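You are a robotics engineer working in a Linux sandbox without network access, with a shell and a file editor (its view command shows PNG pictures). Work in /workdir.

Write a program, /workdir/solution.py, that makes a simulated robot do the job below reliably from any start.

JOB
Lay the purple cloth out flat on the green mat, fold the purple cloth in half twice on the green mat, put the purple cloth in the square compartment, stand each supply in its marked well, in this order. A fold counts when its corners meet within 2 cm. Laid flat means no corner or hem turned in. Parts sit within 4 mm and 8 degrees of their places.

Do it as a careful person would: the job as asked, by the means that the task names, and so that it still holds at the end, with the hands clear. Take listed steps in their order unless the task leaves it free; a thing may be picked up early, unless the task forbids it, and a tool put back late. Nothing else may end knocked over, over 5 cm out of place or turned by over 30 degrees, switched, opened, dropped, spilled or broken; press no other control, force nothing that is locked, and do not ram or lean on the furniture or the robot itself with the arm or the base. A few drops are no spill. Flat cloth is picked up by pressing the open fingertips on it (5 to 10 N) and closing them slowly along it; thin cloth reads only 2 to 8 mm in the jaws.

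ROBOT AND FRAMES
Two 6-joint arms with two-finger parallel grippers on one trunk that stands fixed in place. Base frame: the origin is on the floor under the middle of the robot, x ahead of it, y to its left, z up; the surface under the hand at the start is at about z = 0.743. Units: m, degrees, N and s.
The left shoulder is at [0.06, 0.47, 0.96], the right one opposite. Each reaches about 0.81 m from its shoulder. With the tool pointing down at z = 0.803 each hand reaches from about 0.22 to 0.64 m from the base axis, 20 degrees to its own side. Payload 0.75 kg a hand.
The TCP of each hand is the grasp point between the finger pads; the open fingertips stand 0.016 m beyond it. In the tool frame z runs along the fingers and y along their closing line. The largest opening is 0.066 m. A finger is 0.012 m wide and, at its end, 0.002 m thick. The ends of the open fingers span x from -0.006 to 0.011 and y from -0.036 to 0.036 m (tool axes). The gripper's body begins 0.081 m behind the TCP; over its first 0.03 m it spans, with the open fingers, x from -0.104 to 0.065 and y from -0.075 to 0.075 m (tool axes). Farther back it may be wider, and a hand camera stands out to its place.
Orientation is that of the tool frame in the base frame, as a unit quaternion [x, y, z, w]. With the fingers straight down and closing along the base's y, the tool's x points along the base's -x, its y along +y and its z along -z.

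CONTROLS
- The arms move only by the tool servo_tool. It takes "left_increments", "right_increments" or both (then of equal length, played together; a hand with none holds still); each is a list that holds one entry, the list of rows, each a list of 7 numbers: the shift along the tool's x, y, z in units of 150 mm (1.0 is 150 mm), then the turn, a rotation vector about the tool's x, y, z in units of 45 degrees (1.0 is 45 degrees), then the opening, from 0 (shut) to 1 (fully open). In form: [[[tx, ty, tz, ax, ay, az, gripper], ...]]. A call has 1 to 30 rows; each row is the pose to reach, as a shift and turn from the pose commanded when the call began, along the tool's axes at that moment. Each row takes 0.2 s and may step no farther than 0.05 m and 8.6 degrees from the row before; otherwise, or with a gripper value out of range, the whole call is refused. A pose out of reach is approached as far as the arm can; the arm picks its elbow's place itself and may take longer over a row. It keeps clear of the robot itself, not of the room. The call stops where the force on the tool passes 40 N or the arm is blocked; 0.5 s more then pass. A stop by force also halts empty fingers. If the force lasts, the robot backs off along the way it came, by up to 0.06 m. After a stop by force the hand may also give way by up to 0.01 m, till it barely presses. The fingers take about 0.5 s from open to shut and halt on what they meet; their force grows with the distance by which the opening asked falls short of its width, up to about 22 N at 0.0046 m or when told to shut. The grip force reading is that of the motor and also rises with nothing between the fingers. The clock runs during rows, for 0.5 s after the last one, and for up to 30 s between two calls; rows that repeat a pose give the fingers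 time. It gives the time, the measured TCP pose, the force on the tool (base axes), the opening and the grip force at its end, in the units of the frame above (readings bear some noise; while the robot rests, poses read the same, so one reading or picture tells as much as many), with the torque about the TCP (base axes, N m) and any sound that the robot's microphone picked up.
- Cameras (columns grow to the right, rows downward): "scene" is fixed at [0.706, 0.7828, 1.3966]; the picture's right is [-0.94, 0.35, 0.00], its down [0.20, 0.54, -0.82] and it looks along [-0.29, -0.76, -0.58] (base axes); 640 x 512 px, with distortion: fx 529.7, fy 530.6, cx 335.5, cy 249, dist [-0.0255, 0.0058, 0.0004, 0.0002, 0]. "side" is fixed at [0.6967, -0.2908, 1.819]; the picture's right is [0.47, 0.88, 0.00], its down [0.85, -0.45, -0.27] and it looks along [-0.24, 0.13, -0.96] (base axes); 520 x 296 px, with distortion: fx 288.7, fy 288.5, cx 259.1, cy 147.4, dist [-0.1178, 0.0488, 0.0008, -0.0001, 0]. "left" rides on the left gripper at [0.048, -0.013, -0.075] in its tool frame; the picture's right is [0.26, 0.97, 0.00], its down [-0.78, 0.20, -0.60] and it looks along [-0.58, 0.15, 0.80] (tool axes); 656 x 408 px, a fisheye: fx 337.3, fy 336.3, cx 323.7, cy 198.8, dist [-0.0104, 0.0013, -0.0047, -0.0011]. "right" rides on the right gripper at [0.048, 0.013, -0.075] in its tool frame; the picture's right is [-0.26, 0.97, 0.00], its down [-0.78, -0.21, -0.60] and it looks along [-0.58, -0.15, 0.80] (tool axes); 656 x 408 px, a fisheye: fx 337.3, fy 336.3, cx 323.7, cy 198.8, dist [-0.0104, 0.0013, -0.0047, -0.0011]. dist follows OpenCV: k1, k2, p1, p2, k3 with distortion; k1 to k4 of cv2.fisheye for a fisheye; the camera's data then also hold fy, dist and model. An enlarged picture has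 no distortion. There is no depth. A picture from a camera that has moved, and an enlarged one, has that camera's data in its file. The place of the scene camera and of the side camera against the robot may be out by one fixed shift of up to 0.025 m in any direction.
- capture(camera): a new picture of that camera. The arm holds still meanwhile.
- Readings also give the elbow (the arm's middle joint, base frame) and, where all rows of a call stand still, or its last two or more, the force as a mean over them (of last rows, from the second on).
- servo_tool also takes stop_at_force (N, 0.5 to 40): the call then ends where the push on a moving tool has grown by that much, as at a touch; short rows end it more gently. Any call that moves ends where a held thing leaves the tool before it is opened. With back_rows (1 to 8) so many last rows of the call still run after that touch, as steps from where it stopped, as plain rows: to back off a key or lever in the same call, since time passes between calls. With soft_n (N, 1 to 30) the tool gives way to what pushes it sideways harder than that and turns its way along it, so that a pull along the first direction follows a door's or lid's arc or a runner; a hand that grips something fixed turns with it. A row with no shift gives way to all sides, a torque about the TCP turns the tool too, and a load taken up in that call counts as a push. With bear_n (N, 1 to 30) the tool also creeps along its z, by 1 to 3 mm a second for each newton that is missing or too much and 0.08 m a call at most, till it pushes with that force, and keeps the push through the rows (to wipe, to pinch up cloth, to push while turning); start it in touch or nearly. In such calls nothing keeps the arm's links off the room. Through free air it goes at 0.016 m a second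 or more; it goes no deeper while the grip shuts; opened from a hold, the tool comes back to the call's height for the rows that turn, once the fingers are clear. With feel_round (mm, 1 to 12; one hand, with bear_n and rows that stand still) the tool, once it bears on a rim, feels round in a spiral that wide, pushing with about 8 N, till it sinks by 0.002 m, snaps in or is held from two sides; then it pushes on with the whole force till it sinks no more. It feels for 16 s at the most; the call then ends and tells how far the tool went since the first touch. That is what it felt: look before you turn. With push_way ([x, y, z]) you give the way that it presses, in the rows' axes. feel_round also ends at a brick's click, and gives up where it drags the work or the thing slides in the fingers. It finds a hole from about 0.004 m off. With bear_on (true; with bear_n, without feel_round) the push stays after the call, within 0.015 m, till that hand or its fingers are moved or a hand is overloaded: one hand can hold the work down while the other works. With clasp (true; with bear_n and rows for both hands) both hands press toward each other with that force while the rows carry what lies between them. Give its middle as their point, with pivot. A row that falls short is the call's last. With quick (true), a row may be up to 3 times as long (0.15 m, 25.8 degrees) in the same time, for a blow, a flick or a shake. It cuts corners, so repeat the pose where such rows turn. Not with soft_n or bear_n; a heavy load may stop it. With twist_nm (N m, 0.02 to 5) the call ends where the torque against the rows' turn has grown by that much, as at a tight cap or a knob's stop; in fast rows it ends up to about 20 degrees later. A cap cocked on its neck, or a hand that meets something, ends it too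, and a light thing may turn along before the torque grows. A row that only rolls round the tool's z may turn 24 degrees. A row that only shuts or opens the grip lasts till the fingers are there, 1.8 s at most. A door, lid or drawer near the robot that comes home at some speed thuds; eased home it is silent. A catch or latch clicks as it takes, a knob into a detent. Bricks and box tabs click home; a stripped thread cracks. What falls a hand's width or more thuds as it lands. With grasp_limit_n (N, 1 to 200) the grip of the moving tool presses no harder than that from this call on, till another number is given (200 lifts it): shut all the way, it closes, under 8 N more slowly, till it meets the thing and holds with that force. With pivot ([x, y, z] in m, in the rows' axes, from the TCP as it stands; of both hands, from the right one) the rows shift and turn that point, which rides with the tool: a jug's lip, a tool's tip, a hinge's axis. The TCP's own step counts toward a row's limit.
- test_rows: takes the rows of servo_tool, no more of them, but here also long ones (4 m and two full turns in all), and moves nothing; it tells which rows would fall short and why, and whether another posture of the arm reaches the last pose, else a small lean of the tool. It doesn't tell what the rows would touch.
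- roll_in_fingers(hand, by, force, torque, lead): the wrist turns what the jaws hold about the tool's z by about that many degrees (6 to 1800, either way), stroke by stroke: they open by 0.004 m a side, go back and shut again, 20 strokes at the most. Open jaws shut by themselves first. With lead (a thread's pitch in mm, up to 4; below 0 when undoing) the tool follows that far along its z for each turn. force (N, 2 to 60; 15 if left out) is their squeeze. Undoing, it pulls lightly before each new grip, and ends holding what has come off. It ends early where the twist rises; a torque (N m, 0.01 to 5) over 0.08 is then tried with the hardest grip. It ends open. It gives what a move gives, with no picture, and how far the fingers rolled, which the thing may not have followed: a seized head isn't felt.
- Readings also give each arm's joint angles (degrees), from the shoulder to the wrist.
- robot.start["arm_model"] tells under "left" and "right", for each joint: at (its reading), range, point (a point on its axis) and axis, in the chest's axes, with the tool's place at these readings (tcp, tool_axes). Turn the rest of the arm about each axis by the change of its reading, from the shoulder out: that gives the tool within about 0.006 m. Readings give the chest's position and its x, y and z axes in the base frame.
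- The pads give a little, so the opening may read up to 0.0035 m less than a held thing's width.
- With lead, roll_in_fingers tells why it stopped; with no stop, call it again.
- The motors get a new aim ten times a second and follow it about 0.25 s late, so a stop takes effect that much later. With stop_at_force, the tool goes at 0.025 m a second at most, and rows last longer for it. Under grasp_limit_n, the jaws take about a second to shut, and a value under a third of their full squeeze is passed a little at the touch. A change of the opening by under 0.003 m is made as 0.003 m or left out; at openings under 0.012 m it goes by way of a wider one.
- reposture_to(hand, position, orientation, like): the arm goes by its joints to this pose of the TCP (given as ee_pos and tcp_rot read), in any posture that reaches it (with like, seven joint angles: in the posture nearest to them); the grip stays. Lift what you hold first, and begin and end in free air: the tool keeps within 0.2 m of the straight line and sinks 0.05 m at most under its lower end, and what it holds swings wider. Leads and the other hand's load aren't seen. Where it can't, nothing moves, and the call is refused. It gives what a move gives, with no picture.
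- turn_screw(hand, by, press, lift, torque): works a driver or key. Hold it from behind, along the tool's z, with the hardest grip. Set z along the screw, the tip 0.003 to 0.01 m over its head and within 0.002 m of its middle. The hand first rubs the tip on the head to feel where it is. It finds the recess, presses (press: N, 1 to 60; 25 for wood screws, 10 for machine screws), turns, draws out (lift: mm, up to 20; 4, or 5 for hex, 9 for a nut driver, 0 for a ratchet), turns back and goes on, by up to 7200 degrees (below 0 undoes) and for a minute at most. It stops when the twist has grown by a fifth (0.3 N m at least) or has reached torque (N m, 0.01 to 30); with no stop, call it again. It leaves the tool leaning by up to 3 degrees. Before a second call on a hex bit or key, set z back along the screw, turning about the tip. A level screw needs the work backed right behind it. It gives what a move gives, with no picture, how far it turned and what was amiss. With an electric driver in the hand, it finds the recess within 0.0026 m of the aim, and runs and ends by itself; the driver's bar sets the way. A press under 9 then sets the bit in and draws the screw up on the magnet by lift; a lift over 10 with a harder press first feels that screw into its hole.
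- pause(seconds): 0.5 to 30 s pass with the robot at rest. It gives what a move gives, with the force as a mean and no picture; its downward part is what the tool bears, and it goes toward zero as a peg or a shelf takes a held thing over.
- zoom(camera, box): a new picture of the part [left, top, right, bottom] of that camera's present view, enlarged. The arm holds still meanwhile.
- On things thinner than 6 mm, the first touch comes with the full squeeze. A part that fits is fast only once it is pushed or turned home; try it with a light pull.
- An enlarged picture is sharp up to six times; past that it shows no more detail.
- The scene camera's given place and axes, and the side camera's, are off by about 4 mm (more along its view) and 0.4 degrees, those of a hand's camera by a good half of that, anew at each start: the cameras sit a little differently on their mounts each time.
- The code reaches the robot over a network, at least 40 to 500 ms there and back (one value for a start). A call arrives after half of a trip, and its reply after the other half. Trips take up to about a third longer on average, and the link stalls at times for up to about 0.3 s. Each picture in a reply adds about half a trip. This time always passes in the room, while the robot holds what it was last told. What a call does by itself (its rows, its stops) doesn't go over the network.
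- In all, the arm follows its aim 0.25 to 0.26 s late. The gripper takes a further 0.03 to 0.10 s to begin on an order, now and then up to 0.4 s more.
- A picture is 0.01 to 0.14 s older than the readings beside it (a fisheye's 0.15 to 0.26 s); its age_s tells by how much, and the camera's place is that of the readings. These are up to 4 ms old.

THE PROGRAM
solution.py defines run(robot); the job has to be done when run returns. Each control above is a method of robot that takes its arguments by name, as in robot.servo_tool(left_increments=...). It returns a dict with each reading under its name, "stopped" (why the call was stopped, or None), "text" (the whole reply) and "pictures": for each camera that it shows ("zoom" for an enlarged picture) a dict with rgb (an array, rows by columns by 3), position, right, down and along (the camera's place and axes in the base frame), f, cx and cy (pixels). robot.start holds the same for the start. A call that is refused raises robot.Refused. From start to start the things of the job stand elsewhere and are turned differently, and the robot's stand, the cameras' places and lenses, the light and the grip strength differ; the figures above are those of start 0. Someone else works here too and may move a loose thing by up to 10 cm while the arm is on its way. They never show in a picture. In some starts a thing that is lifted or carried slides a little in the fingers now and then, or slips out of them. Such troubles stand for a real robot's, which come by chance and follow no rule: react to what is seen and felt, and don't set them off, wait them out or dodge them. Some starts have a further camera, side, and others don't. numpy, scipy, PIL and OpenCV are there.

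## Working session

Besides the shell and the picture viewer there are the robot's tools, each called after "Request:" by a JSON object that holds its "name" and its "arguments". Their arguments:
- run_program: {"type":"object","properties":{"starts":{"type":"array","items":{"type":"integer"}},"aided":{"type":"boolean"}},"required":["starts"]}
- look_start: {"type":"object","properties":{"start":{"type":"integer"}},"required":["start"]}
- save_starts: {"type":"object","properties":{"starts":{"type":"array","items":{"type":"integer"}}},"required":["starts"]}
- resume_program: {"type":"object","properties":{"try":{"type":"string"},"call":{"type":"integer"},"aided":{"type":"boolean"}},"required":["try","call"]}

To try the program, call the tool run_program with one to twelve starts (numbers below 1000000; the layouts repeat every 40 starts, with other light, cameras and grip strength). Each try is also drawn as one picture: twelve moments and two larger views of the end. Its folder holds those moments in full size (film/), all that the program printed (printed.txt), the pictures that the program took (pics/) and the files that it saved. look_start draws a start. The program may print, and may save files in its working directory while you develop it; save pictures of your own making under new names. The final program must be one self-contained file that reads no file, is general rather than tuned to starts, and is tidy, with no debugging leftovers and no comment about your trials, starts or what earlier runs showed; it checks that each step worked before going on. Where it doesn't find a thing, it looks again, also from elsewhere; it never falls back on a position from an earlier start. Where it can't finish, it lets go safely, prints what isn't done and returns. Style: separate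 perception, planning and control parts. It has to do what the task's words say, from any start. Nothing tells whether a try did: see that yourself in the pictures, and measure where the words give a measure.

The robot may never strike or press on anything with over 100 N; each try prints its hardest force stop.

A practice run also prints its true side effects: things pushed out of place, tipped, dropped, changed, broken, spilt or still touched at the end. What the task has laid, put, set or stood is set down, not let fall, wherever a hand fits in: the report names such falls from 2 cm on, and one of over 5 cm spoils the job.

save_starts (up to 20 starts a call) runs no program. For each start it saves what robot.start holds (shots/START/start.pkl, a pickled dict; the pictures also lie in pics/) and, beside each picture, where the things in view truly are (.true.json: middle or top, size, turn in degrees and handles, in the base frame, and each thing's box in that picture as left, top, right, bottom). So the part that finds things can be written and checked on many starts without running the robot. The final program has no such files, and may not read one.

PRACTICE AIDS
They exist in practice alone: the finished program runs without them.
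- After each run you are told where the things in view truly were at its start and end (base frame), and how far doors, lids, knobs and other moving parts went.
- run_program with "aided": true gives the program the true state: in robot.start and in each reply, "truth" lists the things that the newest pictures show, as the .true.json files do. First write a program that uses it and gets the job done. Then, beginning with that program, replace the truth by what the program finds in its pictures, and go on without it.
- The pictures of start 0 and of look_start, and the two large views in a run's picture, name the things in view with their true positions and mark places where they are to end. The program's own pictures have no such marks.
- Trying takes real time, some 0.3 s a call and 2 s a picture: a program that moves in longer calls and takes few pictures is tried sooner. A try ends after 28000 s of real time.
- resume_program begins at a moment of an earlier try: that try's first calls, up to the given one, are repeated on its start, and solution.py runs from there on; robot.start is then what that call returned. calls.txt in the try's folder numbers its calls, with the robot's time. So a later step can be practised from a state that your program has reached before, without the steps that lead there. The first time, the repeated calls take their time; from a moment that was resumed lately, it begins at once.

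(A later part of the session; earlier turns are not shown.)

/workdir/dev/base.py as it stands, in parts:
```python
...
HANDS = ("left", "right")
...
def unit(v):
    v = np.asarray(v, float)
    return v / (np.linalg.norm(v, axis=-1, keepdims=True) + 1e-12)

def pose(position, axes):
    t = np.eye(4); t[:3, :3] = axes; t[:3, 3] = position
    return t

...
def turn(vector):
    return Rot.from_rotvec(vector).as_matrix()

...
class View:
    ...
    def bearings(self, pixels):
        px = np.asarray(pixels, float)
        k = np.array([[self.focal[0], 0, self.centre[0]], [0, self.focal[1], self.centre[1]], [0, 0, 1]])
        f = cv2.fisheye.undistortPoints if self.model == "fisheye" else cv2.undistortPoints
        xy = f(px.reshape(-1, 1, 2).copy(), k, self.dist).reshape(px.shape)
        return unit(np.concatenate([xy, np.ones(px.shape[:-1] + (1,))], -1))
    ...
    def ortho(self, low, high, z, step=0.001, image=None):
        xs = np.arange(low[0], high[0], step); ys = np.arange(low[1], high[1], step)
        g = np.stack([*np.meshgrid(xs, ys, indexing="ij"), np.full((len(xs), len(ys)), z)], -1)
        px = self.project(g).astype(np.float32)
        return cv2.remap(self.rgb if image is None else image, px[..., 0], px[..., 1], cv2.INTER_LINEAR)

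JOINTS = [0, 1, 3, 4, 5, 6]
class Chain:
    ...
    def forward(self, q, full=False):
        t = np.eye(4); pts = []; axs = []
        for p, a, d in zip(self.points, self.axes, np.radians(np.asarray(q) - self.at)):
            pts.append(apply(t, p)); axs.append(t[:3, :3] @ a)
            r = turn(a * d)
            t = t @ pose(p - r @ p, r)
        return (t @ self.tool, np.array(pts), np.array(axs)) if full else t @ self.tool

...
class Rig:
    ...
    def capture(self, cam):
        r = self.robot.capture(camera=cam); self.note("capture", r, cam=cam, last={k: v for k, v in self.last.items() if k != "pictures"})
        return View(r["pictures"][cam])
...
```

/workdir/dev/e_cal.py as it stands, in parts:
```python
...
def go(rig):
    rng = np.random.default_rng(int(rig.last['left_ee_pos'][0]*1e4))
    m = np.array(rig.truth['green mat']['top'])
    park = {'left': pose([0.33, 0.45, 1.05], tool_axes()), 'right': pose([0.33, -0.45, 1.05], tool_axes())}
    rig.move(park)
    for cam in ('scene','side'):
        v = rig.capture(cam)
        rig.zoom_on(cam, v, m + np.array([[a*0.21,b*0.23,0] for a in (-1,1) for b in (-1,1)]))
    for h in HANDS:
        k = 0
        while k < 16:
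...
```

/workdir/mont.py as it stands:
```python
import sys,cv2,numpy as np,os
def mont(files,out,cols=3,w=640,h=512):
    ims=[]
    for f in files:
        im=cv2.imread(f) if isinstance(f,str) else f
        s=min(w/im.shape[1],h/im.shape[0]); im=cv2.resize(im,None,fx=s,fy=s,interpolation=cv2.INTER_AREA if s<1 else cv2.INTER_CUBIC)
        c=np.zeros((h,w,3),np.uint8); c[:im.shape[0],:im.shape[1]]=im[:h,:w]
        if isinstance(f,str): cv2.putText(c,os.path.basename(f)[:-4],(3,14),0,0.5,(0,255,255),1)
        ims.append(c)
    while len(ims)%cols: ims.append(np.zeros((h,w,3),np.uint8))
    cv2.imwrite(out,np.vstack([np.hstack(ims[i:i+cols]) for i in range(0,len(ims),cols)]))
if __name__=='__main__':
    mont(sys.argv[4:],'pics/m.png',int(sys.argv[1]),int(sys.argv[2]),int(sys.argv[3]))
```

View /workdir/pics/m.png

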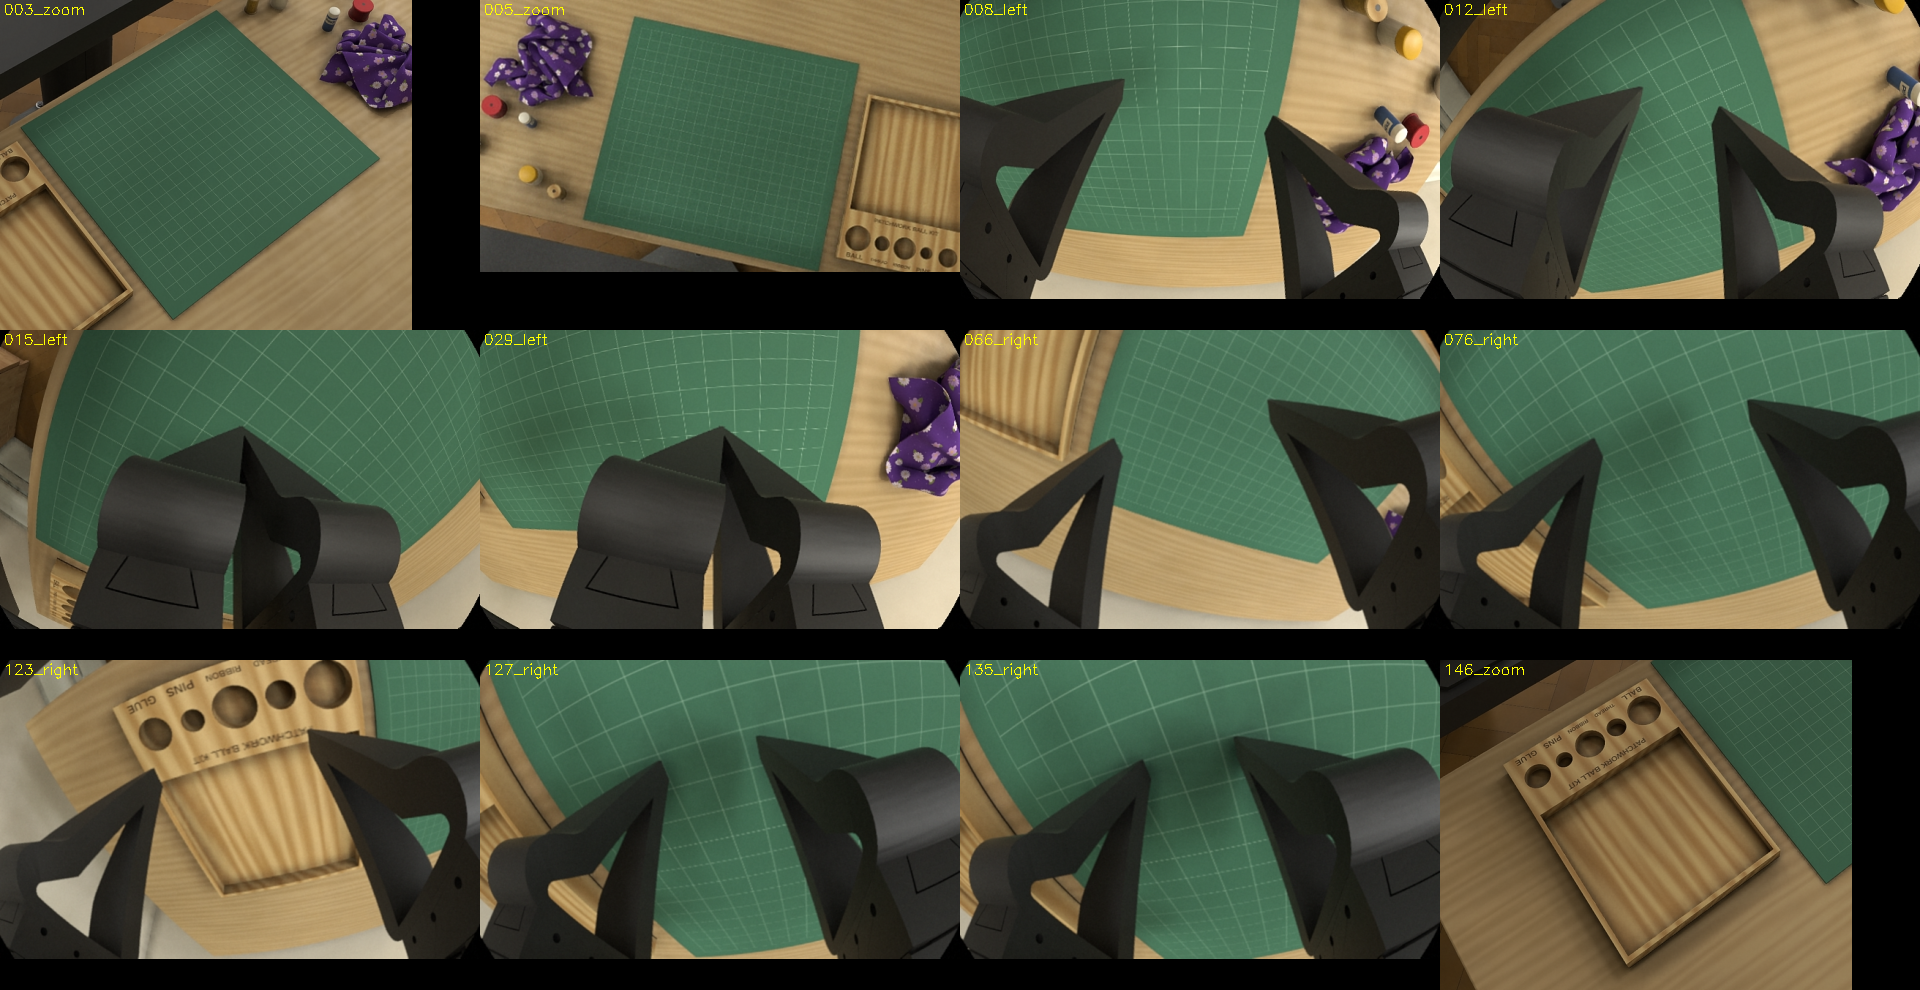

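```bash
cd /workdir/dev; cat > a1.py <<'E'
from base import *
import sys; sys.path.insert(0,'..')
from mont import mont
def load(run): return pickle.load(open(f'../runs/{run}/log.pkl','rb'))
def green(rgb):
    f=cv2.GaussianBlur(rgb.astype(np.float32),(0,0),0.8)+4
    return (f[...,1]-f[...,0])/(f[...,1]+f[...,0])
def edge_points(rgb):
    g=green(rgb); m=(g>0.06).astype(np.uint8); m=cv2.morphologyEx(m,cv2.MORPH_OPEN,np.ones((3,3)))
    c=max(cv2.findContours(m,cv2.RETR_EXTERNAL,cv2.CHAIN_APPROX_NONE)[0],key=cv2.contourArea)[:,0]
    return c
def sample(img,px):
    return ndimage.map_coordinates(img,[px[...,1],px[...,0]],order=1,mode='nearest')
def fit_mat(v,m):
    c=edge_points(v.rgb)[::3].astype(float)
    f=v.rgb.astype(np.float32); e=cv2.GaussianBlur(f[...,0],(0,0),0.8); big=cv2.GaussianBlur(green(v.rgb),(0,0),2)
    gy,gx=np.gradient(big); n=unit(np.stack([sample(gx,c),sample(gy,c)],-1))
    s=np.arange(-3,3.01,0.25); pr=sample(e,c[:,None]+s[None,:,None]*n[:,None]); d=np.maximum(-np.gradient(pr,axis=1),0)**3+1e-9
    c=c+n*((d*s).sum(1)/d.sum(1))[:,None]
    b=v.bearings(c)
    def mk(x): return pose(v.told[:3,3]+x[:3],turn(x[3:])@v.told[:3,:3])
    def res(x):
        t=mk(x); d=b@t[:3,:3].T; p=t[:3,3]+d*((m[2]-t[2,3])/d[:,2])[:,None]-m
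        return np.maximum(abs(p[:,0])-0.195,abs(p[:,1])-0.215)/0.0005
    r=optimize.least_squares(res,np.zeros(6),loss='soft_l1',x_scale=0.01); r=optimize.least_squares(res,r.x,loss='cauchy',x_scale=0.01)
    v.pose=mk(r.x); print((r.x[:3]*1000).round(1),np.degrees(r.x[3:]).round(2),np.median(abs(r.fun)))
    return v
if __name__=='__main__':
  ims=[];cs=[]
  for s in (2,4,6,8):
    L=load(f'003_start{s}'); m=np.array([t for t in L[0]['reply']['truth'] if t['name']=='green mat'][0]['top'])
    Z=[l for l in L if l['kind']=='zoom']
    vs=[fit_mat(View(l['reply']['pictures']['zoom']),m) for l in Z[:2]]
    o=vs[0].ortho(m-0.22,m+0.22,m[2],0.0005); ims.append(o[...,::-1].copy())
    g=o[...,0].astype(float)
    for ax in (0,1):
        pr=(g[:,100:-100].mean(1) if ax==0 else g[100:-100].mean(0)); pr=ndimage.gaussian_filter1d(pr,1)-ndimage.gaussian_filter1d(pr,6)
        from scipy.signal import find_peaks
        print((find_peaks(pr,height=2)[0]*0.5-220))
    v=View(Z[2]['reply']['pictures']['zoom']); v.pose=vs[0].pose
    c=np.array([m[0]-0.015,-0.395]); cs.append(v.ortho(c-[0.17,0.125],c+[0.17,0.125],0.764,0.0005)[...,::-1].copy())
  cv2.imwrite('../pics/m.png',np.hstack([c[:680,:500] for c in cs]))
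E
python3 a1.py
```

```text
[ -5.8   8.4 -12.8] [ 0.41 -0.2  -0.19] 0.1634815408102508
[ 11.7   0.4 -11.8] [ 0.11 -0.13 -0.03] 0.20018569619950632
[-206.  -196.5 -176.  -156.5 -137.  -117.5  -98.5  -79.   -59.5  -40.
  -20.    -0.5   18.5   38.5   58.    77.    96.5  116.5  135.5  155.5
  175.   196. ]
[-194.5 -175.  -155.5 -136.  -116.5  -97.   -77.5  -58.   -38.5  -19.
    0.5   20.    39.5   59.    79.    98.   117.5  137.5  157.   176.5
  196.   216.5]
[ -4.4 -12.3 -15.1] [-0.16 -0.13  0.25] 0.11192709423574199
[ -4.8   2.5 -15.4] [0.42 0.   0.12] 0.2596126412645061
[-207.  -196.5 -176.  -156.5 -137.  -117.   -98.   -78.5  -59.   -39.5
  -19.5    0.    19.    39.    58.5   78.    97.   117.   136.5  156.
  175.5  196. ]
[-216.5 -196.  -176.5 -157.  -137.5 -118.   -98.5  -79.   -59.5  -40.
  -20.5   -1.    18.5   38.    57.5   77.5   96.5  116.   135.5  155.
  174.5  194.   216. ]
[16.4 -6.8 -6.1] [-0.04  0.61 -0.29] 0.17856841154789693
[-13.5   2.5  -4.9] [-0.11 -0.27 -0.04] 0.29987022712341105
[-204.5 -200.  -196.  -174.5 -155.  -135.5 -115.5  -96.5  -77.   -57.5
  -38.   -18.     1.5   20.5   40.    59.5   79.    98.   118.   137.
  157.   176.5  196.5]
[-216.5 -195.5 -176.5 -156.5 -137.  -117.5  -98.   -78.5  -59.   -39.5
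  -20.    -0.5   19.5   38.5   58.5   78.    97.5  117.   136.5  156.
  175.5  195.   216.5]
[-3.6 17.   1. ] [ 0.02 -0.34 -0.04] 0.13127440347882047
[ 2.3 -1.3 -8.3] [ 0.01 -0.12 -0.1 ] 0.24235856545182233
[-205.  -196.5 -176.5 -157.  -137.5 -117.5  -98.5  -79.   -59.5  -40.
  -20.    -0.5   18.5   38.5   58.    77.    96.5  116.5  135.5  155.5
  175.   196.5  197.5]
[-194.  -174.5 -155.  -135.5 -116.   -96.5  -77.   -57.5  -38.   -18.5
    1.    20.5   40.    59.5   79.    98.5  118.   137.5  157.   176.5
  196.   216.5]
```

View /workdir/pics/m.png

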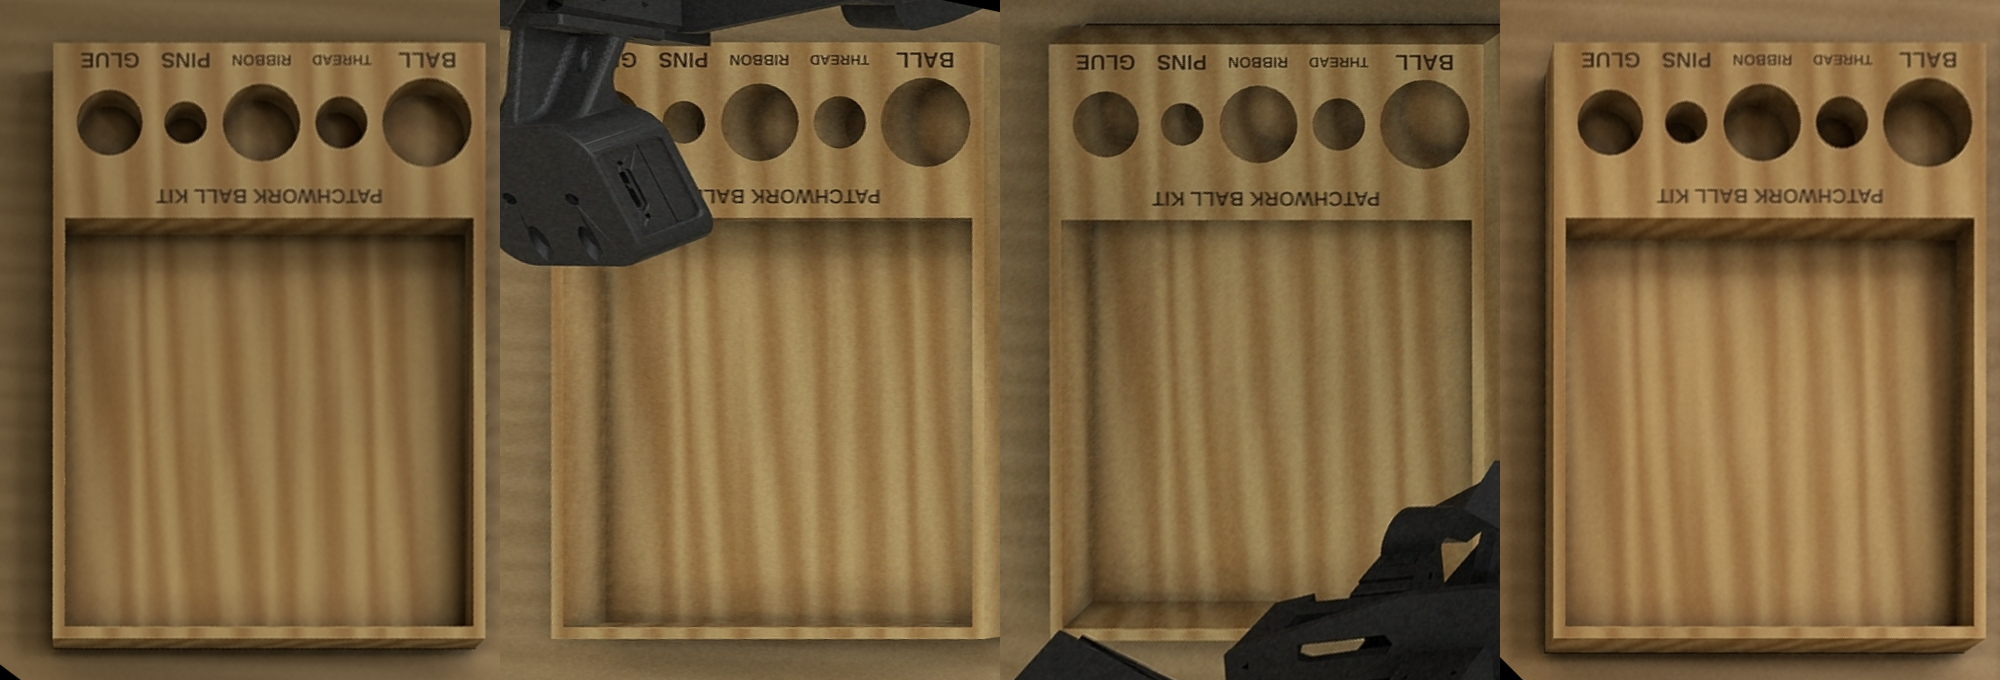

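```bash
cd /workdir/dev; sed -i 's/abs(p\[:,0\])-0.195,abs(p\[:,1\])-0.215/abs(p[:,0])-0.2,abs(p[:,1])-0.22/' a1.py; cat > a2.py <<'E'
from a1 import *
def mat_marks(v):
    f=cv2.GaussianBlur(v.rgb.astype(np.float32),(0,0),0.8); g=green(v.rgb)
    lum=f[...,1]; m=(g>0.08)&(lum>0.5*np.median(lum[g>0.12])); m=cv2.morphologyEx(m.astype(np.uint8),cv2.MORPH_OPEN,np.ones((3,3))); m=cv2.morphologyEx(m,cv2.MORPH_CLOSE,np.ones((5,5)))
    c=np.vstack([c[:,0] for c in cv2.findContours(m,cv2.RETR_EXTERNAL,cv2.CHAIN_APPROX_NONE)[0] if len(c)>40])[::2].astype(float)
    gy,gx=np.gradient(cv2.GaussianBlur(m.astype(np.float32),(0,0),2)); n=unit(np.stack([sample(gx,c),sample(gy,c)],-1))
    ok=(sample(f[...,0],c-4*n)>1.4*sample(f[...,0],c+4*n))&(sample(g,c-4*n)<-0.03)
    c,n=c[ok],n[ok]
    s=np.arange(-3,3.01,0.25); pr=sample(f[...,0],c[:,None]+s[None,:,None]*n[:,None]); d=np.maximum(-np.gradient(pr,axis=1),0)**3+1e-9
    c=c+n*((d*s).sum(1)/d.sum(1))[:,None]
    L=np.log(v.rgb.astype(np.float32).sum(-1)+10); sg=1.2
    xx=ndimage.gaussian_filter(L,sg,order=(0,2),truncate=6);yy=ndimage.gaussian_filter(L,sg,order=(2,0),truncate=6);xy=ndimage.gaussian_filter(L,sg,order=(1,1));dx=ndimage.gaussian_filter(L,sg,order=(0,1));dy=ndimage.gaussian_filter(L,sg,order=(1,0))
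    lam=(xx+yy)/2-np.hypot((xx-yy)/2,xy); a=0.5*np.arctan2(-2*xy,yy-xx); nx,ny=np.cos(a),np.sin(a)
    t=-(dx*nx+dy*ny)/np.minimum(lam,-1e-9)
    ok=(cv2.erode(m,np.ones((11,11)))>0)&(abs(t)<0.55)&(lam<-0.012)
    ii,jj=np.nonzero(ok); l=np.stack([jj+t[ok]*nx[ok],ii+t[ok]*ny[ok]],-1)
    return c,l[::max(1,len(l)//1200)]
def fit(v,m,tcp):
    c,l=mat_marks(v); bc=v.bearings(c); bl=v.bearings(l)
    def corr(x): r=turn(x[3:]); return pose(tcp+x[:3]-r@tcp,r)
    def hit(x,b):
        t=corr(x)@v.told; d=b@t[:3,:3].T; k=(m[2]-t[2,3])/np.minimum(d[:,2],-0.05); return t[:3,3]+d*k[:,None]-m, k/np.maximum(-d[:,2],0.05)/v.focal[0]
    p,wc=hit(np.zeros(6),bc); ok=(abs(np.maximum(abs(p[:,0])-0.2,abs(p[:,1])-0.22))<40*wc)&(wc<0.004); bc,wc=bc[ok],wc[ok]
    p,wl=hit(np.zeros(6),bl); ok=wl<0.002; bl,wl=bl[ok],wl[ok]
    def res(x,lines):
        p,_=hit(x,bc); r=[np.maximum(abs(p[:,0])-0.2,abs(p[:,1])-0.22)/wc*(0.3 if lines else 1), x[:3]/0.004, x[3:]/0.05]
        if lines:
            p,_=hit(x,bl); q=(p[:,:2]+0.01)%0.02-0.01; r.append(np.where(abs(q[:,0])<abs(q[:,1]),q[:,0],q[:,1])/wl)
        return np.concatenate(r)
    x0=optimize.least_squares(res,np.zeros(6),loss='soft_l1',x_scale=0.01,args=(0,)).x
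    best=None; rng=np.random.default_rng(0)
    for k in range(12):
        x=x0+(rng.normal(size=6)*[.004,.004,.002,.01,.01,.01] if k else 0)
        x=optimize.least_squares(res,x,loss='cauchy',f_scale=4,x_scale=0.01,args=(1,)).x
        r=optimize.least_squares(res,x,loss='cauchy',f_scale=0.7,x_scale=0.01,args=(1,))
        if best is None or r.cost<best.cost: best=r
        q=np.median(abs(best.fun[len(bc)+6:]))
        if q<0.4 and np.median(abs(best.fun[:len(bc)]))<0.6: break
    v.pose=corr(best.x)@v.told
    return best.x,q,np.median(abs(best.fun[:len(bc)]))/0.3,len(bl)
if __name__=='__main__':
  D=[]
  np.set_printoptions(suppress=True,linewidth=200)
  for s in (2,4,6,8):
    L=load(f'003_start{s}'); m=np.array([t for t in L[0]['reply']['truth'] if t['name']=='green mat'][0]['top'])
    for i,l in enumerate(L):
        if l['kind']=='zoom' and i<10:
            v=View(l['reply']['pictures']['zoom']); x,q,e,n=fit(v,m,v.told[:3,3]); print(s,l['cam'],(x[:3]*1000).round(1),np.degrees(x[3:]).round(2),round(q,2),round(e,2),n)
        if l['kind']=='capture' and l['cam'] in HANDS:
            h=l['cam']; v=View(l['reply']['pictures'][h]); tcp=np.array(l['last'][h+'_ee_pos'])
            x,q,e,n=fit(v,m,tcp)
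            D.append(dict(s=s,h=h,x=x,q=q,e=e,last=l['last'],told=v.told,true=v.pose,model=L[0]['reply']['arm_model'][h],cmd=l['cmd'][h],prev=L[i-4]['reply'].get(h+'_joint angles'),i=i))
            if s==2: print(s,h,tcp.round(2),np.array(l['last'][h+'_joint angles']).round(0),(x[:3]*1000).round(1),np.degrees(x[3:]).round(2),round(q,2),round(e,2),n)
  pickle.dump(D,open('cal.pkl','wb'))
E
time python3 a2.py
```

```text
2 scene [ 5.4 -1.9  9.7] [ 0.34 -0.09 -0.16] 0.09 0.51 1333
2 side [ 1.6 -0.  13.5] [ 0.05 -0.37 -0.04] 0.14 0.13 1374
2 left [0.32 0.1  0.87] [55. 26.  0. 89. -0. 65. 47.] [-3.  -6.6  1.3] [ 0.34 -2.75 -5.71] 0.18 0.19 1216
2 left [0.29 0.12 0.83] [ 57.  24.   0. 102.  -0.  56.  22.] [-2.9 -5.5  1. ] [ 0.15 -2.43 -6.16] 0.11 0.2 1070
2 left [ 0.33 -0.01  0.81] [61. 53.  0. 54. -0. 77. -2.] [-2.8 -5.4  0.4] [ 0.28 -2.81 -5.33] 0.12 0.44 1199
2 left [0.32 0.03 0.8 ] [60. 44.  0. 73. -0. 66. 58.] [-4.1 -7.6  0.6] [ 0.   -2.64 -5.74] 0.15 0.41 1162
2 left [0.28 0.13 0.92] [ 66.   6.   0. 114. -26.  48.  21.] [-6.2 -8.4  3.5] [ 1.33 -2.72 -6.19] 0.16 0.14 990
2 left [0.36 0.07 0.92] [53. 32.  0. 69. -0. 79. 61.] [-2.7 -7.1  1.2] [ 0.5  -2.93 -5.11] 0.17 0.39 1212
2 left [0.46 0.07 0.84] [45. 52.  0. 48. -0. 81. 31.] [-3.  -6.2  1.2] [ 1.12 -2.85 -5.02] 0.17 0.32 1292
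2 left [0.49 0.06 0.88] [43. 45.  0. 56.  3. 67.  1.] [-3.7 -4.6  1.3] [ 1.78 -3.55 -4.97] 0.15 0.49 1226
2 left [0.29 0.13 0.84] [ 51.  17.   0. 114.  17.  41.  30.] [-4.6 -4.1  0.3] [ 0.37 -3.51 -5.91] 0.19 0.18 1116
2 left [0.38 0.11 0.82] [48. 36.  0. 84. -0. 61. 16.] [-3.  -5.1  1.2] [ 0.75 -2.62 -5.91] 0.13 0.31 1240
2 left [0.31 0.03 0.81] [ 60.  41.   0.  76.  -0.  64. -19.] [-2.  -5.   0.8] [ 0.27 -2.85 -5.79] 0.17 0.42 1222
2 left [0.28 0.01 0.8 ] [65. 43.  0. 74. -0. 64. 49.] [-4.5 -7.3  0.6] [-0.12 -2.68 -5.79] 0.13 0.28 1166
2 left [ 0.31 -0.02  0.87] [63. 46.  0. 53. -0. 81. 46.] [-4.2 -7.1  0.6] [ 0.05 -2.91 -4.97] 0.18 0.34 1251
2 left [0.33 0.12 0.82] [ 52.  30.   0.  94.  -0.  58. -12.] [-1.6 -4.2  1. ] [ 0.56 -2.51 -6.13] 0.1 0.24 1061
2 left [0.32 0.01 0.86] [61. 43.  0. 63. -0. 75. 41.] [-3.7 -6.8  0.6] [ 0.16 -2.88 -5.29] 0.13 0.39 1309
2 left [0.35 0.13 0.82] [50. 31.  0. 91. -0. 60. -2.] [-2.3 -4.4  1.4] [ 0.67 -2.55 -6.04] 0.14 0.34 993
2 right [ 0.41 -0.18  0.91] [40. 24.  0. 86.  0. 70. -3.] [1.7 1.6 1.7] [-0.58  0.06 -2.85] 0.15 0.37 1218
2 right [ 0.44 -0.13  0.89] [ 43.  30.   0.  81.  -2.  60. -27.] [0.3 2.1 2. ] [-0.14  0.31 -2.83] 0.16 0.45 1362
2 right [ 0.4  -0.16  0.9 ] [42. 24.  0. 88.  0. 67. 64.] [ 3.7 -0.9  1.9] [-0.6   0.12 -2.82] 0.15 0.5 1353
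2 right [ 0.37 -0.1   0.81] [50. 37.  0. 84.  0. 59. 57.] [3.8 0.3 2.2] [-0.57  0.09 -2.71] 0.12 0.61 1300
2 right [ 0.34 -0.02  0.91] [58. 39.  0. 61.  0. 80. 37.] [3.7 1.1 3. ] [-0.51 -0.07 -2.94] 0.2 0.52 1278
2 right [ 0.44 -0.23  0.81] [33. 33.  0. 92.  0. 57. 24.] [2.8 1.  1.8] [-0.72  0.15 -2.65] 0.14 0.41 1781
2 right [ 0.4  -0.18  0.83] [40. 30.  0. 93.  0. 59. 58.] [ 3.9 -0.2  1.7] [-0.69  0.02 -2.67] 0.14 0.68 1312
2 right [ 0.3  -0.18  0.81] [ 51.  21.   0. 112.   1.  48.  52.] [3.7 0.3 1.9] [-0.54  0.18 -2.58] 0.13 0.57 1158
2 right [ 0.37 -0.19  0.85] [ 42.  22.   0. 102.   0.  56. -12.] [1.3 1.9 1.9] [-0.51  0.16 -2.65] 0.16 0.4 1183
2 right [0.34 0.05 0.88] [ 65.  45.   0.  55. -11.  69.  32.] [2.7 1.4 4.2] [ 0.46  0.21 -2.94] 0.15 0.47 1174
2 right [ 0.32 -0.14  0.87] [ 50.  15.   0. 110.   4.  43.  43.] [3.2 0.7 2.5] [-0.16  0.7  -2.61] 0.12 0.46 1145
2 right [ 0.34 -0.1   0.9 ] [54. 28.  0. 81. -2. 73. 23.] [3.1 1.2 2.3] [-0.51 -0.16 -2.84] 0.17 0.47 1203
2 right [ 0.33 -0.03  0.89] [59. 37.  0. 67.  0. 76. 42.] [3.6 0.8 3. ] [-0.49 -0.07 -2.9 ] 0.18 0.51 1268
2 right [ 0.33 -0.12  0.88] [54. 27.  0. 87. -2. 73. -2.] [2.1 1.6 2.2] [-0.65 -0.3  -2.77] 0.14 0.46 1128
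2 right [ 0.45 -0.13  0.9 ] [ 45.  27.   0.  83. -10.  58.   8.] [1.3 1.9 2.2] [ 0.32  0.03 -2.83] 0.15 0.44 1272
2 right [ 0.35 -0.14  0.91] [48. 21.  0. 91. -0. 70.  1.] [2.2 1.4 2. ] [-0.55 -0.01 -2.79] 0.14 0.39 1127
2 right [ 0.3 -0.4  0.9] [ 18. -12.   0. 135.   0.  56.  17.] [ 2.9 -0.1  1.9] [-0.67  0.33 -2.73] 0.1 1.63 1349
2 right [ 0.37 -0.15  0.77] [45. 36.  0. 96.  0. 50. 45.] [3.7 1.2 2.7] [-0.5   0.14 -2.62] 0.1 0.88 1254
2 right [ 0.37 -0.15  0.76] [45. 37.  0. 96.  0. 48. 45.] [3.2 1.1 2.3] [-0.52  0.22 -2.59] 0.11 1.03 1192
2 right [ 0.37 -0.15  0.76] [45. 37.  0. 96.  0. 48. 45.] [3.  0.7 2.1] [-0.49  0.2  -2.59] 0.11 1.03 1192
2 right [ 0.37 -0.15  0.76] [45. 37.  0. 96.  0. 48. 44.] [3.2 1.1 2.1] [-0.5   0.23 -2.6 ] 0.1 1.09 1185
2 right [ 0.38 -0.15  0.78] [45. 35.  0. 96.  0. 49. 44.] [3.1 0.8 2. ] [-0.54  0.29 -2.6 ] 0.1 0.81 1235
4 scene [-4.   3.1  7.6] [-0.15 -0.13  0.24] 0.23 0.42 1257
4 side [-0.2  0.7 11.5] [0.33 0.12 0.12] 0.09 0.13 1208
6 scene [-2.2 -1.1 14.5] [ 0.06  0.38 -0.23] 0.21 0.46 1255
6 side [ 1.   0.1 19.7] [ 0.04  0.16 -0.07] 0.14 0.16 1324
8 scene [ 7.5  1.6 20. ] [-0.01 -0.3  -0.02] 0.1 0.58 1252
8 side [ 0.3 -0.  20.1] [-0.31 -0.33 -0.1 ] nan 0.08 0
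numpy/_core/fromnumeric.py:3860: RuntimeWarning: Mean of empty slice.
  return _methods._mean(a, axis=axis, dtype=dtype,
numpy/_core/_methods.py:144: RuntimeWarning: invalid value encountered in scalar divide
  ret = ret.dtype.type(ret / rcount)

real	0m6.755s
user	0m8.146s
sys	0m0.409s
```

```bash
cd /workdir/dev; cat > a3.py <<'E'
from base import *
np.set_printoptions(suppress=True,linewidth=200,precision=2)
D=pickle.load(open('cal.pkl','rb'))
def skew(v): return np.array([[0,-v[2],v[1]],[v[2],0,-v[0]],[-v[1],v[0],0]])
def feats(d):
    h=d['h']; ch=Chain(d['model'],np.array([0,0,0.96])); q=np.array(d['last'][h+'_joint angles'])[JOINTS]
    t,P,A=ch.forward(q,True); p=t[:3,3]; R=t[:3,:3]
    J=np.vstack([np.cross(A,p-P).T,A.T])
    coms=[(P[1]+P[2])/2,(P[2]+P[4])/2,P[4]+0.1*R[:,2]]; ms=[0.8,0.8,0.9]; first=[1,2,4]
    tau=np.array([sum(m*np.cross(c-P[j],[0,0,-9.81])@A[j] for c,m,f in zip(coms,ms,first) if j<=f) for j in range(6)])
    w=np.concatenate([d['last'].get(h+'_mean force',d['last'][h+'_force']),d['last'][h+'_ft_torque']]); fr=J.T@w
    Z=np.zeros((3,3))
    return dict(joint=J*0.05,toolp=np.vstack([R,Z])*0.01,toolr=np.vstack([Z,R])*0.05,basep=np.vstack([np.eye(3),Z])*0.01,baser=np.vstack([-skew(p-P[1]),np.eye(3)])*0.03,sag=J*tau*0.01,fric=J*np.tanh(fr/0.3)*0.005,link=np.vstack([np.stack([unit(P[2]-P[1]),unit(P[4]-P[2])],1),np.zeros((3,2))])*0.003), np.linalg.norm(p-d['last'][h+'_ee_pos'])
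W=np.array([1/0.0003]*3+[1/0.002]*3)
for use in (['joint','toolp'],['joint','toolp','toolr'],['joint','toolp','toolr','basep'],['joint','toolp','toolr','sag'],['joint','toolp','toolr','basep','baser'],['joint','toolp','toolr','basep','sag'],['joint','toolp','toolr','basep','baser','sag'],['joint','toolp','toolr','basep','baser','sag','fric','link']):
    print(use)
    for s in (2,4,6,8):
        for h in HANDS:
            E=[d for d in D if d['s']==s and d['h']==h and d['q']<0.4 and d['i']<110]
            X=np.vstack([np.hstack([feats(d)[0][u] for u in use])*W[:,None] for d in E]); y=np.concatenate([d['x']*W for d in E])
            H=np.linalg.solve(X.T@X+np.eye(X.shape[1]),X.T); b=H@y; r=y-X@b; S=X@H
            loo=np.array([np.linalg.solve(np.eye(6)-S[i:i+6,i:i+6],r[i:i+6]) for i in range(0,len(y),6)])/W*[1000,1000,1000,57.3,57.3,57.3]
            print('  ',s,h,len(E),np.sqrt((loo**2).mean(0)),'mean',np.mean([d['x'] for d in E],0)*[1000,1000,1000,57.3,57.3,57.3] if len(use)==2 else (b if len(use)==4 and 'sag' in use else ''))
print(max(feats(d)[1] for d in D))
E
python3 a3.py
```

```text
['joint', 'toolp']
   2 left 16 [0.87 0.87 0.35 0.14 0.09 0.02] mean [-3.4  -5.96  1.07  0.51 -2.82 -5.63]
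   2 right 18 [0.43 0.37 0.52 0.11 0.09 0.05] mean [ 2.77  0.95  2.27 -0.42  0.11 -2.76]
   4 left 16 [0.65 1.12 0.49 0.12 0.09 0.04] mean [-1.47 -1.95  3.31 -1.64 -0.06 -0.65]
   4 right 18 [0.45 0.42 0.48 0.07 0.05 0.03] mean [-1.81  2.55  2.54  2.04  0.27 -0.32]
   6 left 16 [0.55 0.96 0.63 0.11 0.13 0.04] mean [-1.78 -1.82  2.04 -1.93  0.46  0.87]
   6 right 18 [0.41 0.34 0.21 0.07 0.09 0.03] mean [-2.19 -1.07  5.47 -0.31 -0.25  4.11]
   8 left 16 [0.41 0.79 0.37 0.09 0.12 0.04] mean [ 0.08 -3.25  1.58 -0.83 -0.44  1.22]
   8 right 18 [0.6  1.39 0.44 0.09 0.09 0.06] mean [ 1.88 -5.25  1.37 -1.62  0.44 -0.27]
['joint', 'toolp', 'toolr']
   2 left 16 [0.81 0.92 0.32 0.08 0.09 0.03] mean 
   2 right 18 [0.4  0.34 0.51 0.14 0.08 0.04] mean 
   4 left 16 [0.45 0.92 0.42 0.12 0.15 0.06] mean 
   4 right 18 [0.36 0.4  0.45 0.04 0.09 0.03] mean 
   6 left 16 [0.43 0.82 0.56 0.16 0.18 0.03] mean 
   6 right 18 [0.42 0.34 0.21 0.08 0.08 0.03] mean 
   8 left 16 [0.35 0.73 0.37 0.1  0.11 0.06] mean 
   8 right 18 [0.52 1.31 0.4  0.13 0.12 0.07] mean 
['joint', 'toolp', 'toolr', 'basep']
   2 left 16 [0.22 0.19 0.32 0.03 0.06 0.03] mean 
   2 right 18 [0.31 0.34 0.56 0.13 0.08 0.04] mean 
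   4 left 16 [0.28 0.27 0.25 0.04 0.05 0.03] mean 
   4 right 18 [0.3  0.13 0.37 0.04 0.06 0.03] mean 
   6 left 16 [0.34 0.27 0.44 0.07 0.08 0.03] mean 
   6 right 18 [0.21 0.24 0.3  0.07 0.08 0.03] mean 
   8 left 16 [0.17 0.23 0.3  0.08 0.06 0.02] mean 
   8 right 18 [0.22 0.26 0.26 0.05 0.07 0.04] mean 
['joint', 'toolp', 'toolr', 'sag']
   2 left 16 [0.87 0.96 0.31 0.09 0.1  0.04] mean [ 0.53  0.13 -0.   -1.02 -0.61 -0.52  0.3  -0.09 -0.34 -0.    0.08  0.52  0.   -0.03  0.02  0.65  0.63  0.  ]
   2 right 18 [0.36 0.36 0.43 0.1  0.11 0.05] mean [-0.01  0.24 -0.16 -0.14  0.19  0.51 -0.26  0.14 -0.21 -0.    0.02  0.51  0.   -0.11  0.05  0.28 -0.69  0.  ]
   4 left 16 [0.39 0.87 0.44 0.1  0.11 0.04] mean [-0.09 -0.26 -0.11  0.47 -0.3  -0.26  0.07 -0.05 -0.15  0.01 -0.13  0.26  0.    0.06  0.4   0.4  -0.66  0.  ]
   4 right 18 [0.38 0.39 0.42 0.05 0.09 0.03] mean [-0.15 -0.26  0.33  0.64 -0.42 -0.15  0.11  0.09 -0.12 -0.04 -0.07 -0.15  0.    0.05 -0.14  1.03 -0.41  0.  ]
   6 left 16 [0.31 0.79 0.5  0.17 0.15 0.03] mean [-0.16 -0.33  0.01  0.61 -0.42 -0.02  0.14 -0.05 -0.08  0.   -0.06  0.02  0.    0.09  0.31  0.63 -0.24  0.  ]
   6 right 18 [0.43 0.32 0.21 0.06 0.08 0.03] mean [ 0.03  0.13 -0.08 -0.11  0.11 -0.69  0.32  0.07 -0.59 -0.02 -0.02 -0.69  0.   -0.03 -0.05 -0.58 -0.16  0.  ]
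   8 left 16 [0.34 0.79 0.34 0.1  0.1  0.05] mean [ 0.08 -0.1   0.23  0.13 -0.4   0.23 -0.11  0.1  -0.32 -0.05 -0.07 -0.23  0.    0.05 -0.13  0.98 -0.    0.  ]
   8 right 18 [0.51 1.32 0.38 0.11 0.09 0.05] mean [-0.02  0.36 -0.25 -0.39  0.52  0.12  0.07 -0.17 -0.31  0.01  0.05  0.12  0.   -0.08 -0.1  -1.44 -0.07  0.  ]
['joint', 'toolp', 'toolr', 'basep', 'baser']
   2 left 16 [0.19 0.18 0.14 0.03 0.04 0.02] mean 
   2 right 18 [0.29 0.25 0.35 0.04 0.05 0.02] mean 
   4 left 16 [0.26 0.22 0.22 0.02 0.05 0.03] mean 
   4 right 18 [0.25 0.14 0.2  0.03 0.05 0.02] mean 
   6 left 16 [0.3  0.25 0.26 0.06 0.07 0.03] mean 
   6 right 18 [0.24 0.22 0.29 0.05 0.06 0.02] mean 
   8 left 16 [0.16 0.27 0.2  0.08 0.05 0.03] mean 
   8 right 18 [0.17 0.18 0.22 0.03 0.05 0.04] mean 
['joint', 'toolp', 'toolr', 'basep', 'sag']
   2 left 16 [0.21 0.21 0.37 0.04 0.05 0.04] mean 
   2 right 18 [0.33 0.34 0.53 0.1  0.09 0.05] mean 
   4 left 16 [0.28 0.27 0.26 0.04 0.04 0.03] mean 
   4 right 18 [0.32 0.13 0.34 0.04 0.06 0.03] mean 
   6 left 16 [0.29 0.31 0.44 0.08 0.08 0.03] mean 
   6 right 18 [0.23 0.24 0.29 0.07 0.07 0.03] mean 
   8 left 16 [0.15 0.21 0.32 0.07 0.05 0.02] mean 
   8 right 18 [0.22 0.25 0.27 0.05 0.05 0.04] mean 
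['joint', 'toolp', 'toolr', 'basep', 'baser', 'sag']
   2 left 16 [0.21 0.17 0.17 0.02 0.03 0.02] mean 
   2 right 18 [0.3  0.28 0.37 0.04 0.05 0.02] mean 
   4 left 16 [0.25 0.23 0.23 0.03 0.04 0.03] mean 
   4 right 18 [0.26 0.13 0.2  0.03 0.05 0.02] mean 
   6 left 16 [0.3  0.26 0.23 0.07 0.07 0.03] mean 
   6 right 18 [0.25 0.23 0.27 0.04 0.05 0.03] mean 
   8 left 16 [0.17 0.24 0.19 0.08 0.06 0.03] mean 
   8 right 18 [0.19 0.18 0.23 0.03 0.04 0.04] mean 
['joint', 'toolp', 'toolr', 'basep', 'baser', 'sag', 'fric', 'link']
   2 left 16 [0.22 0.16 0.16 0.03 0.03 0.03] mean 
   2 right 18 [0.33 0.33 0.34 0.05 0.05 0.02] mean 
   4 left 16 [0.22 0.22 0.14 0.03 0.04 0.03] mean 
   4 right 18 [0.23 0.21 0.2  0.04 0.06 0.03] mean 
   6 left 16 [0.29 0.25 0.29 0.05 0.06 0.03] mean 
   6 right 18 [0.26 0.23 0.28 0.05 0.05 0.03] mean 
   8 left 16 [0.16 0.2  0.21 0.08 0.05 0.03] mean 
   8 right 18 [0.19 0.17 0.21 0.03 0.04 0.04] mean 
0.001055526936914667
```

```bash
cd /workdir/dev; df -h /workdir | tail -1; cat > a4.py <<'E'
from a1 import *
import json
np.set_printoptions(suppress=True,linewidth=200,precision=2)
# colour statistics
for cam in ('scene','side','right'):
    M=[];Wd=[];B=[]
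    for s in range(20):
        st=pickle.load(open(f'../shots/{s}/start.pkl','rb')); v=View(st['pictures'][cam])
        m=np.array([t for t in json.load(open(f'../shots/{s}/pics/000_scene.true.json'))['things'] if t['name']=='green mat'][0]['top'])
        lc=lambda o:(lambda c:[np.log(c[0]/c[1]),np.log(c[2]/c[1]),c[1]])(np.median(o.reshape(-1,3),0)+2)
        M.append(lc(v.ortho(m-0.15,m+0.15,m[2],0.005))); Wd.append(lc(v.ortho(m+[0.26,-0.1,0],m+[0.36,0.1,0],m[2],0.005))); B.append(lc(v.ortho([0.0,-0.2],[0.12,0.2],0.82,0.005)))
    M,Wd,B=map(np.array,(M,Wd,B))
    print(cam,'mat',M.min(0),M.mean(0),M.max(0),'wood',Wd.min(0),Wd.mean(0),Wd.max(0),'diff sd',(M-Wd).std(0),'black',B.mean(0),(B-M).std(0))
ims=[]
for s in (2,4):
    L=load(f'003_start{s}')
    C=[l for l in L if l['kind']=='capture' and l['cam']=='right']
    for l in C[:3]:
        im=l['reply']['pictures']['right']['rgb'][60:260,180:470,::-1].astype(np.float32); ims.append(np.clip((im/255)**0.6*300,0,255).astype(np.uint8))
mont(ims,'../pics/m.png',3,640,440)
E
python3 a4.py
```

```text
/dev/vda        252G  1.7G   80G   3% /
scene mat [-0.51 -0.31 93.  ] [ -0.44  -0.26 108.55] [ -0.33  -0.2  126.  ] wood [  0.1   -0.43 124.  ] [  0.15  -0.34 147.8 ] [  0.23  -0.26 170.  ] diff sd [0.04 0.03 6.43] black [ 0.01 -0.04 67.58] [ 0.03  0.01 13.72]
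side mat [-0.58 -0.34 81.  ] [ -0.46  -0.26 100.3 ] [ -0.37  -0.19 118.  ] wood [  0.05  -0.44 107.  ] [  0.17  -0.37 133.8 ] [  0.25  -0.3  159.  ] diff sd [0.02 0.01 4.21] black [ 0.01 -0.04 59.  ] [0.01 0.02 4.34]
right mat [-0.54 -0.33 97.  ] [ -0.47  -0.26 116.05] [ -0.39  -0.2  146.  ] wood [  0.1   -0.45 131.  ] [  0.16  -0.37 154.  ] [  0.22  -0.29 185.  ] diff sd [0.01 0.01 3.93] black [0. 0. 2.] [ 0.04  0.04 11.35]
```

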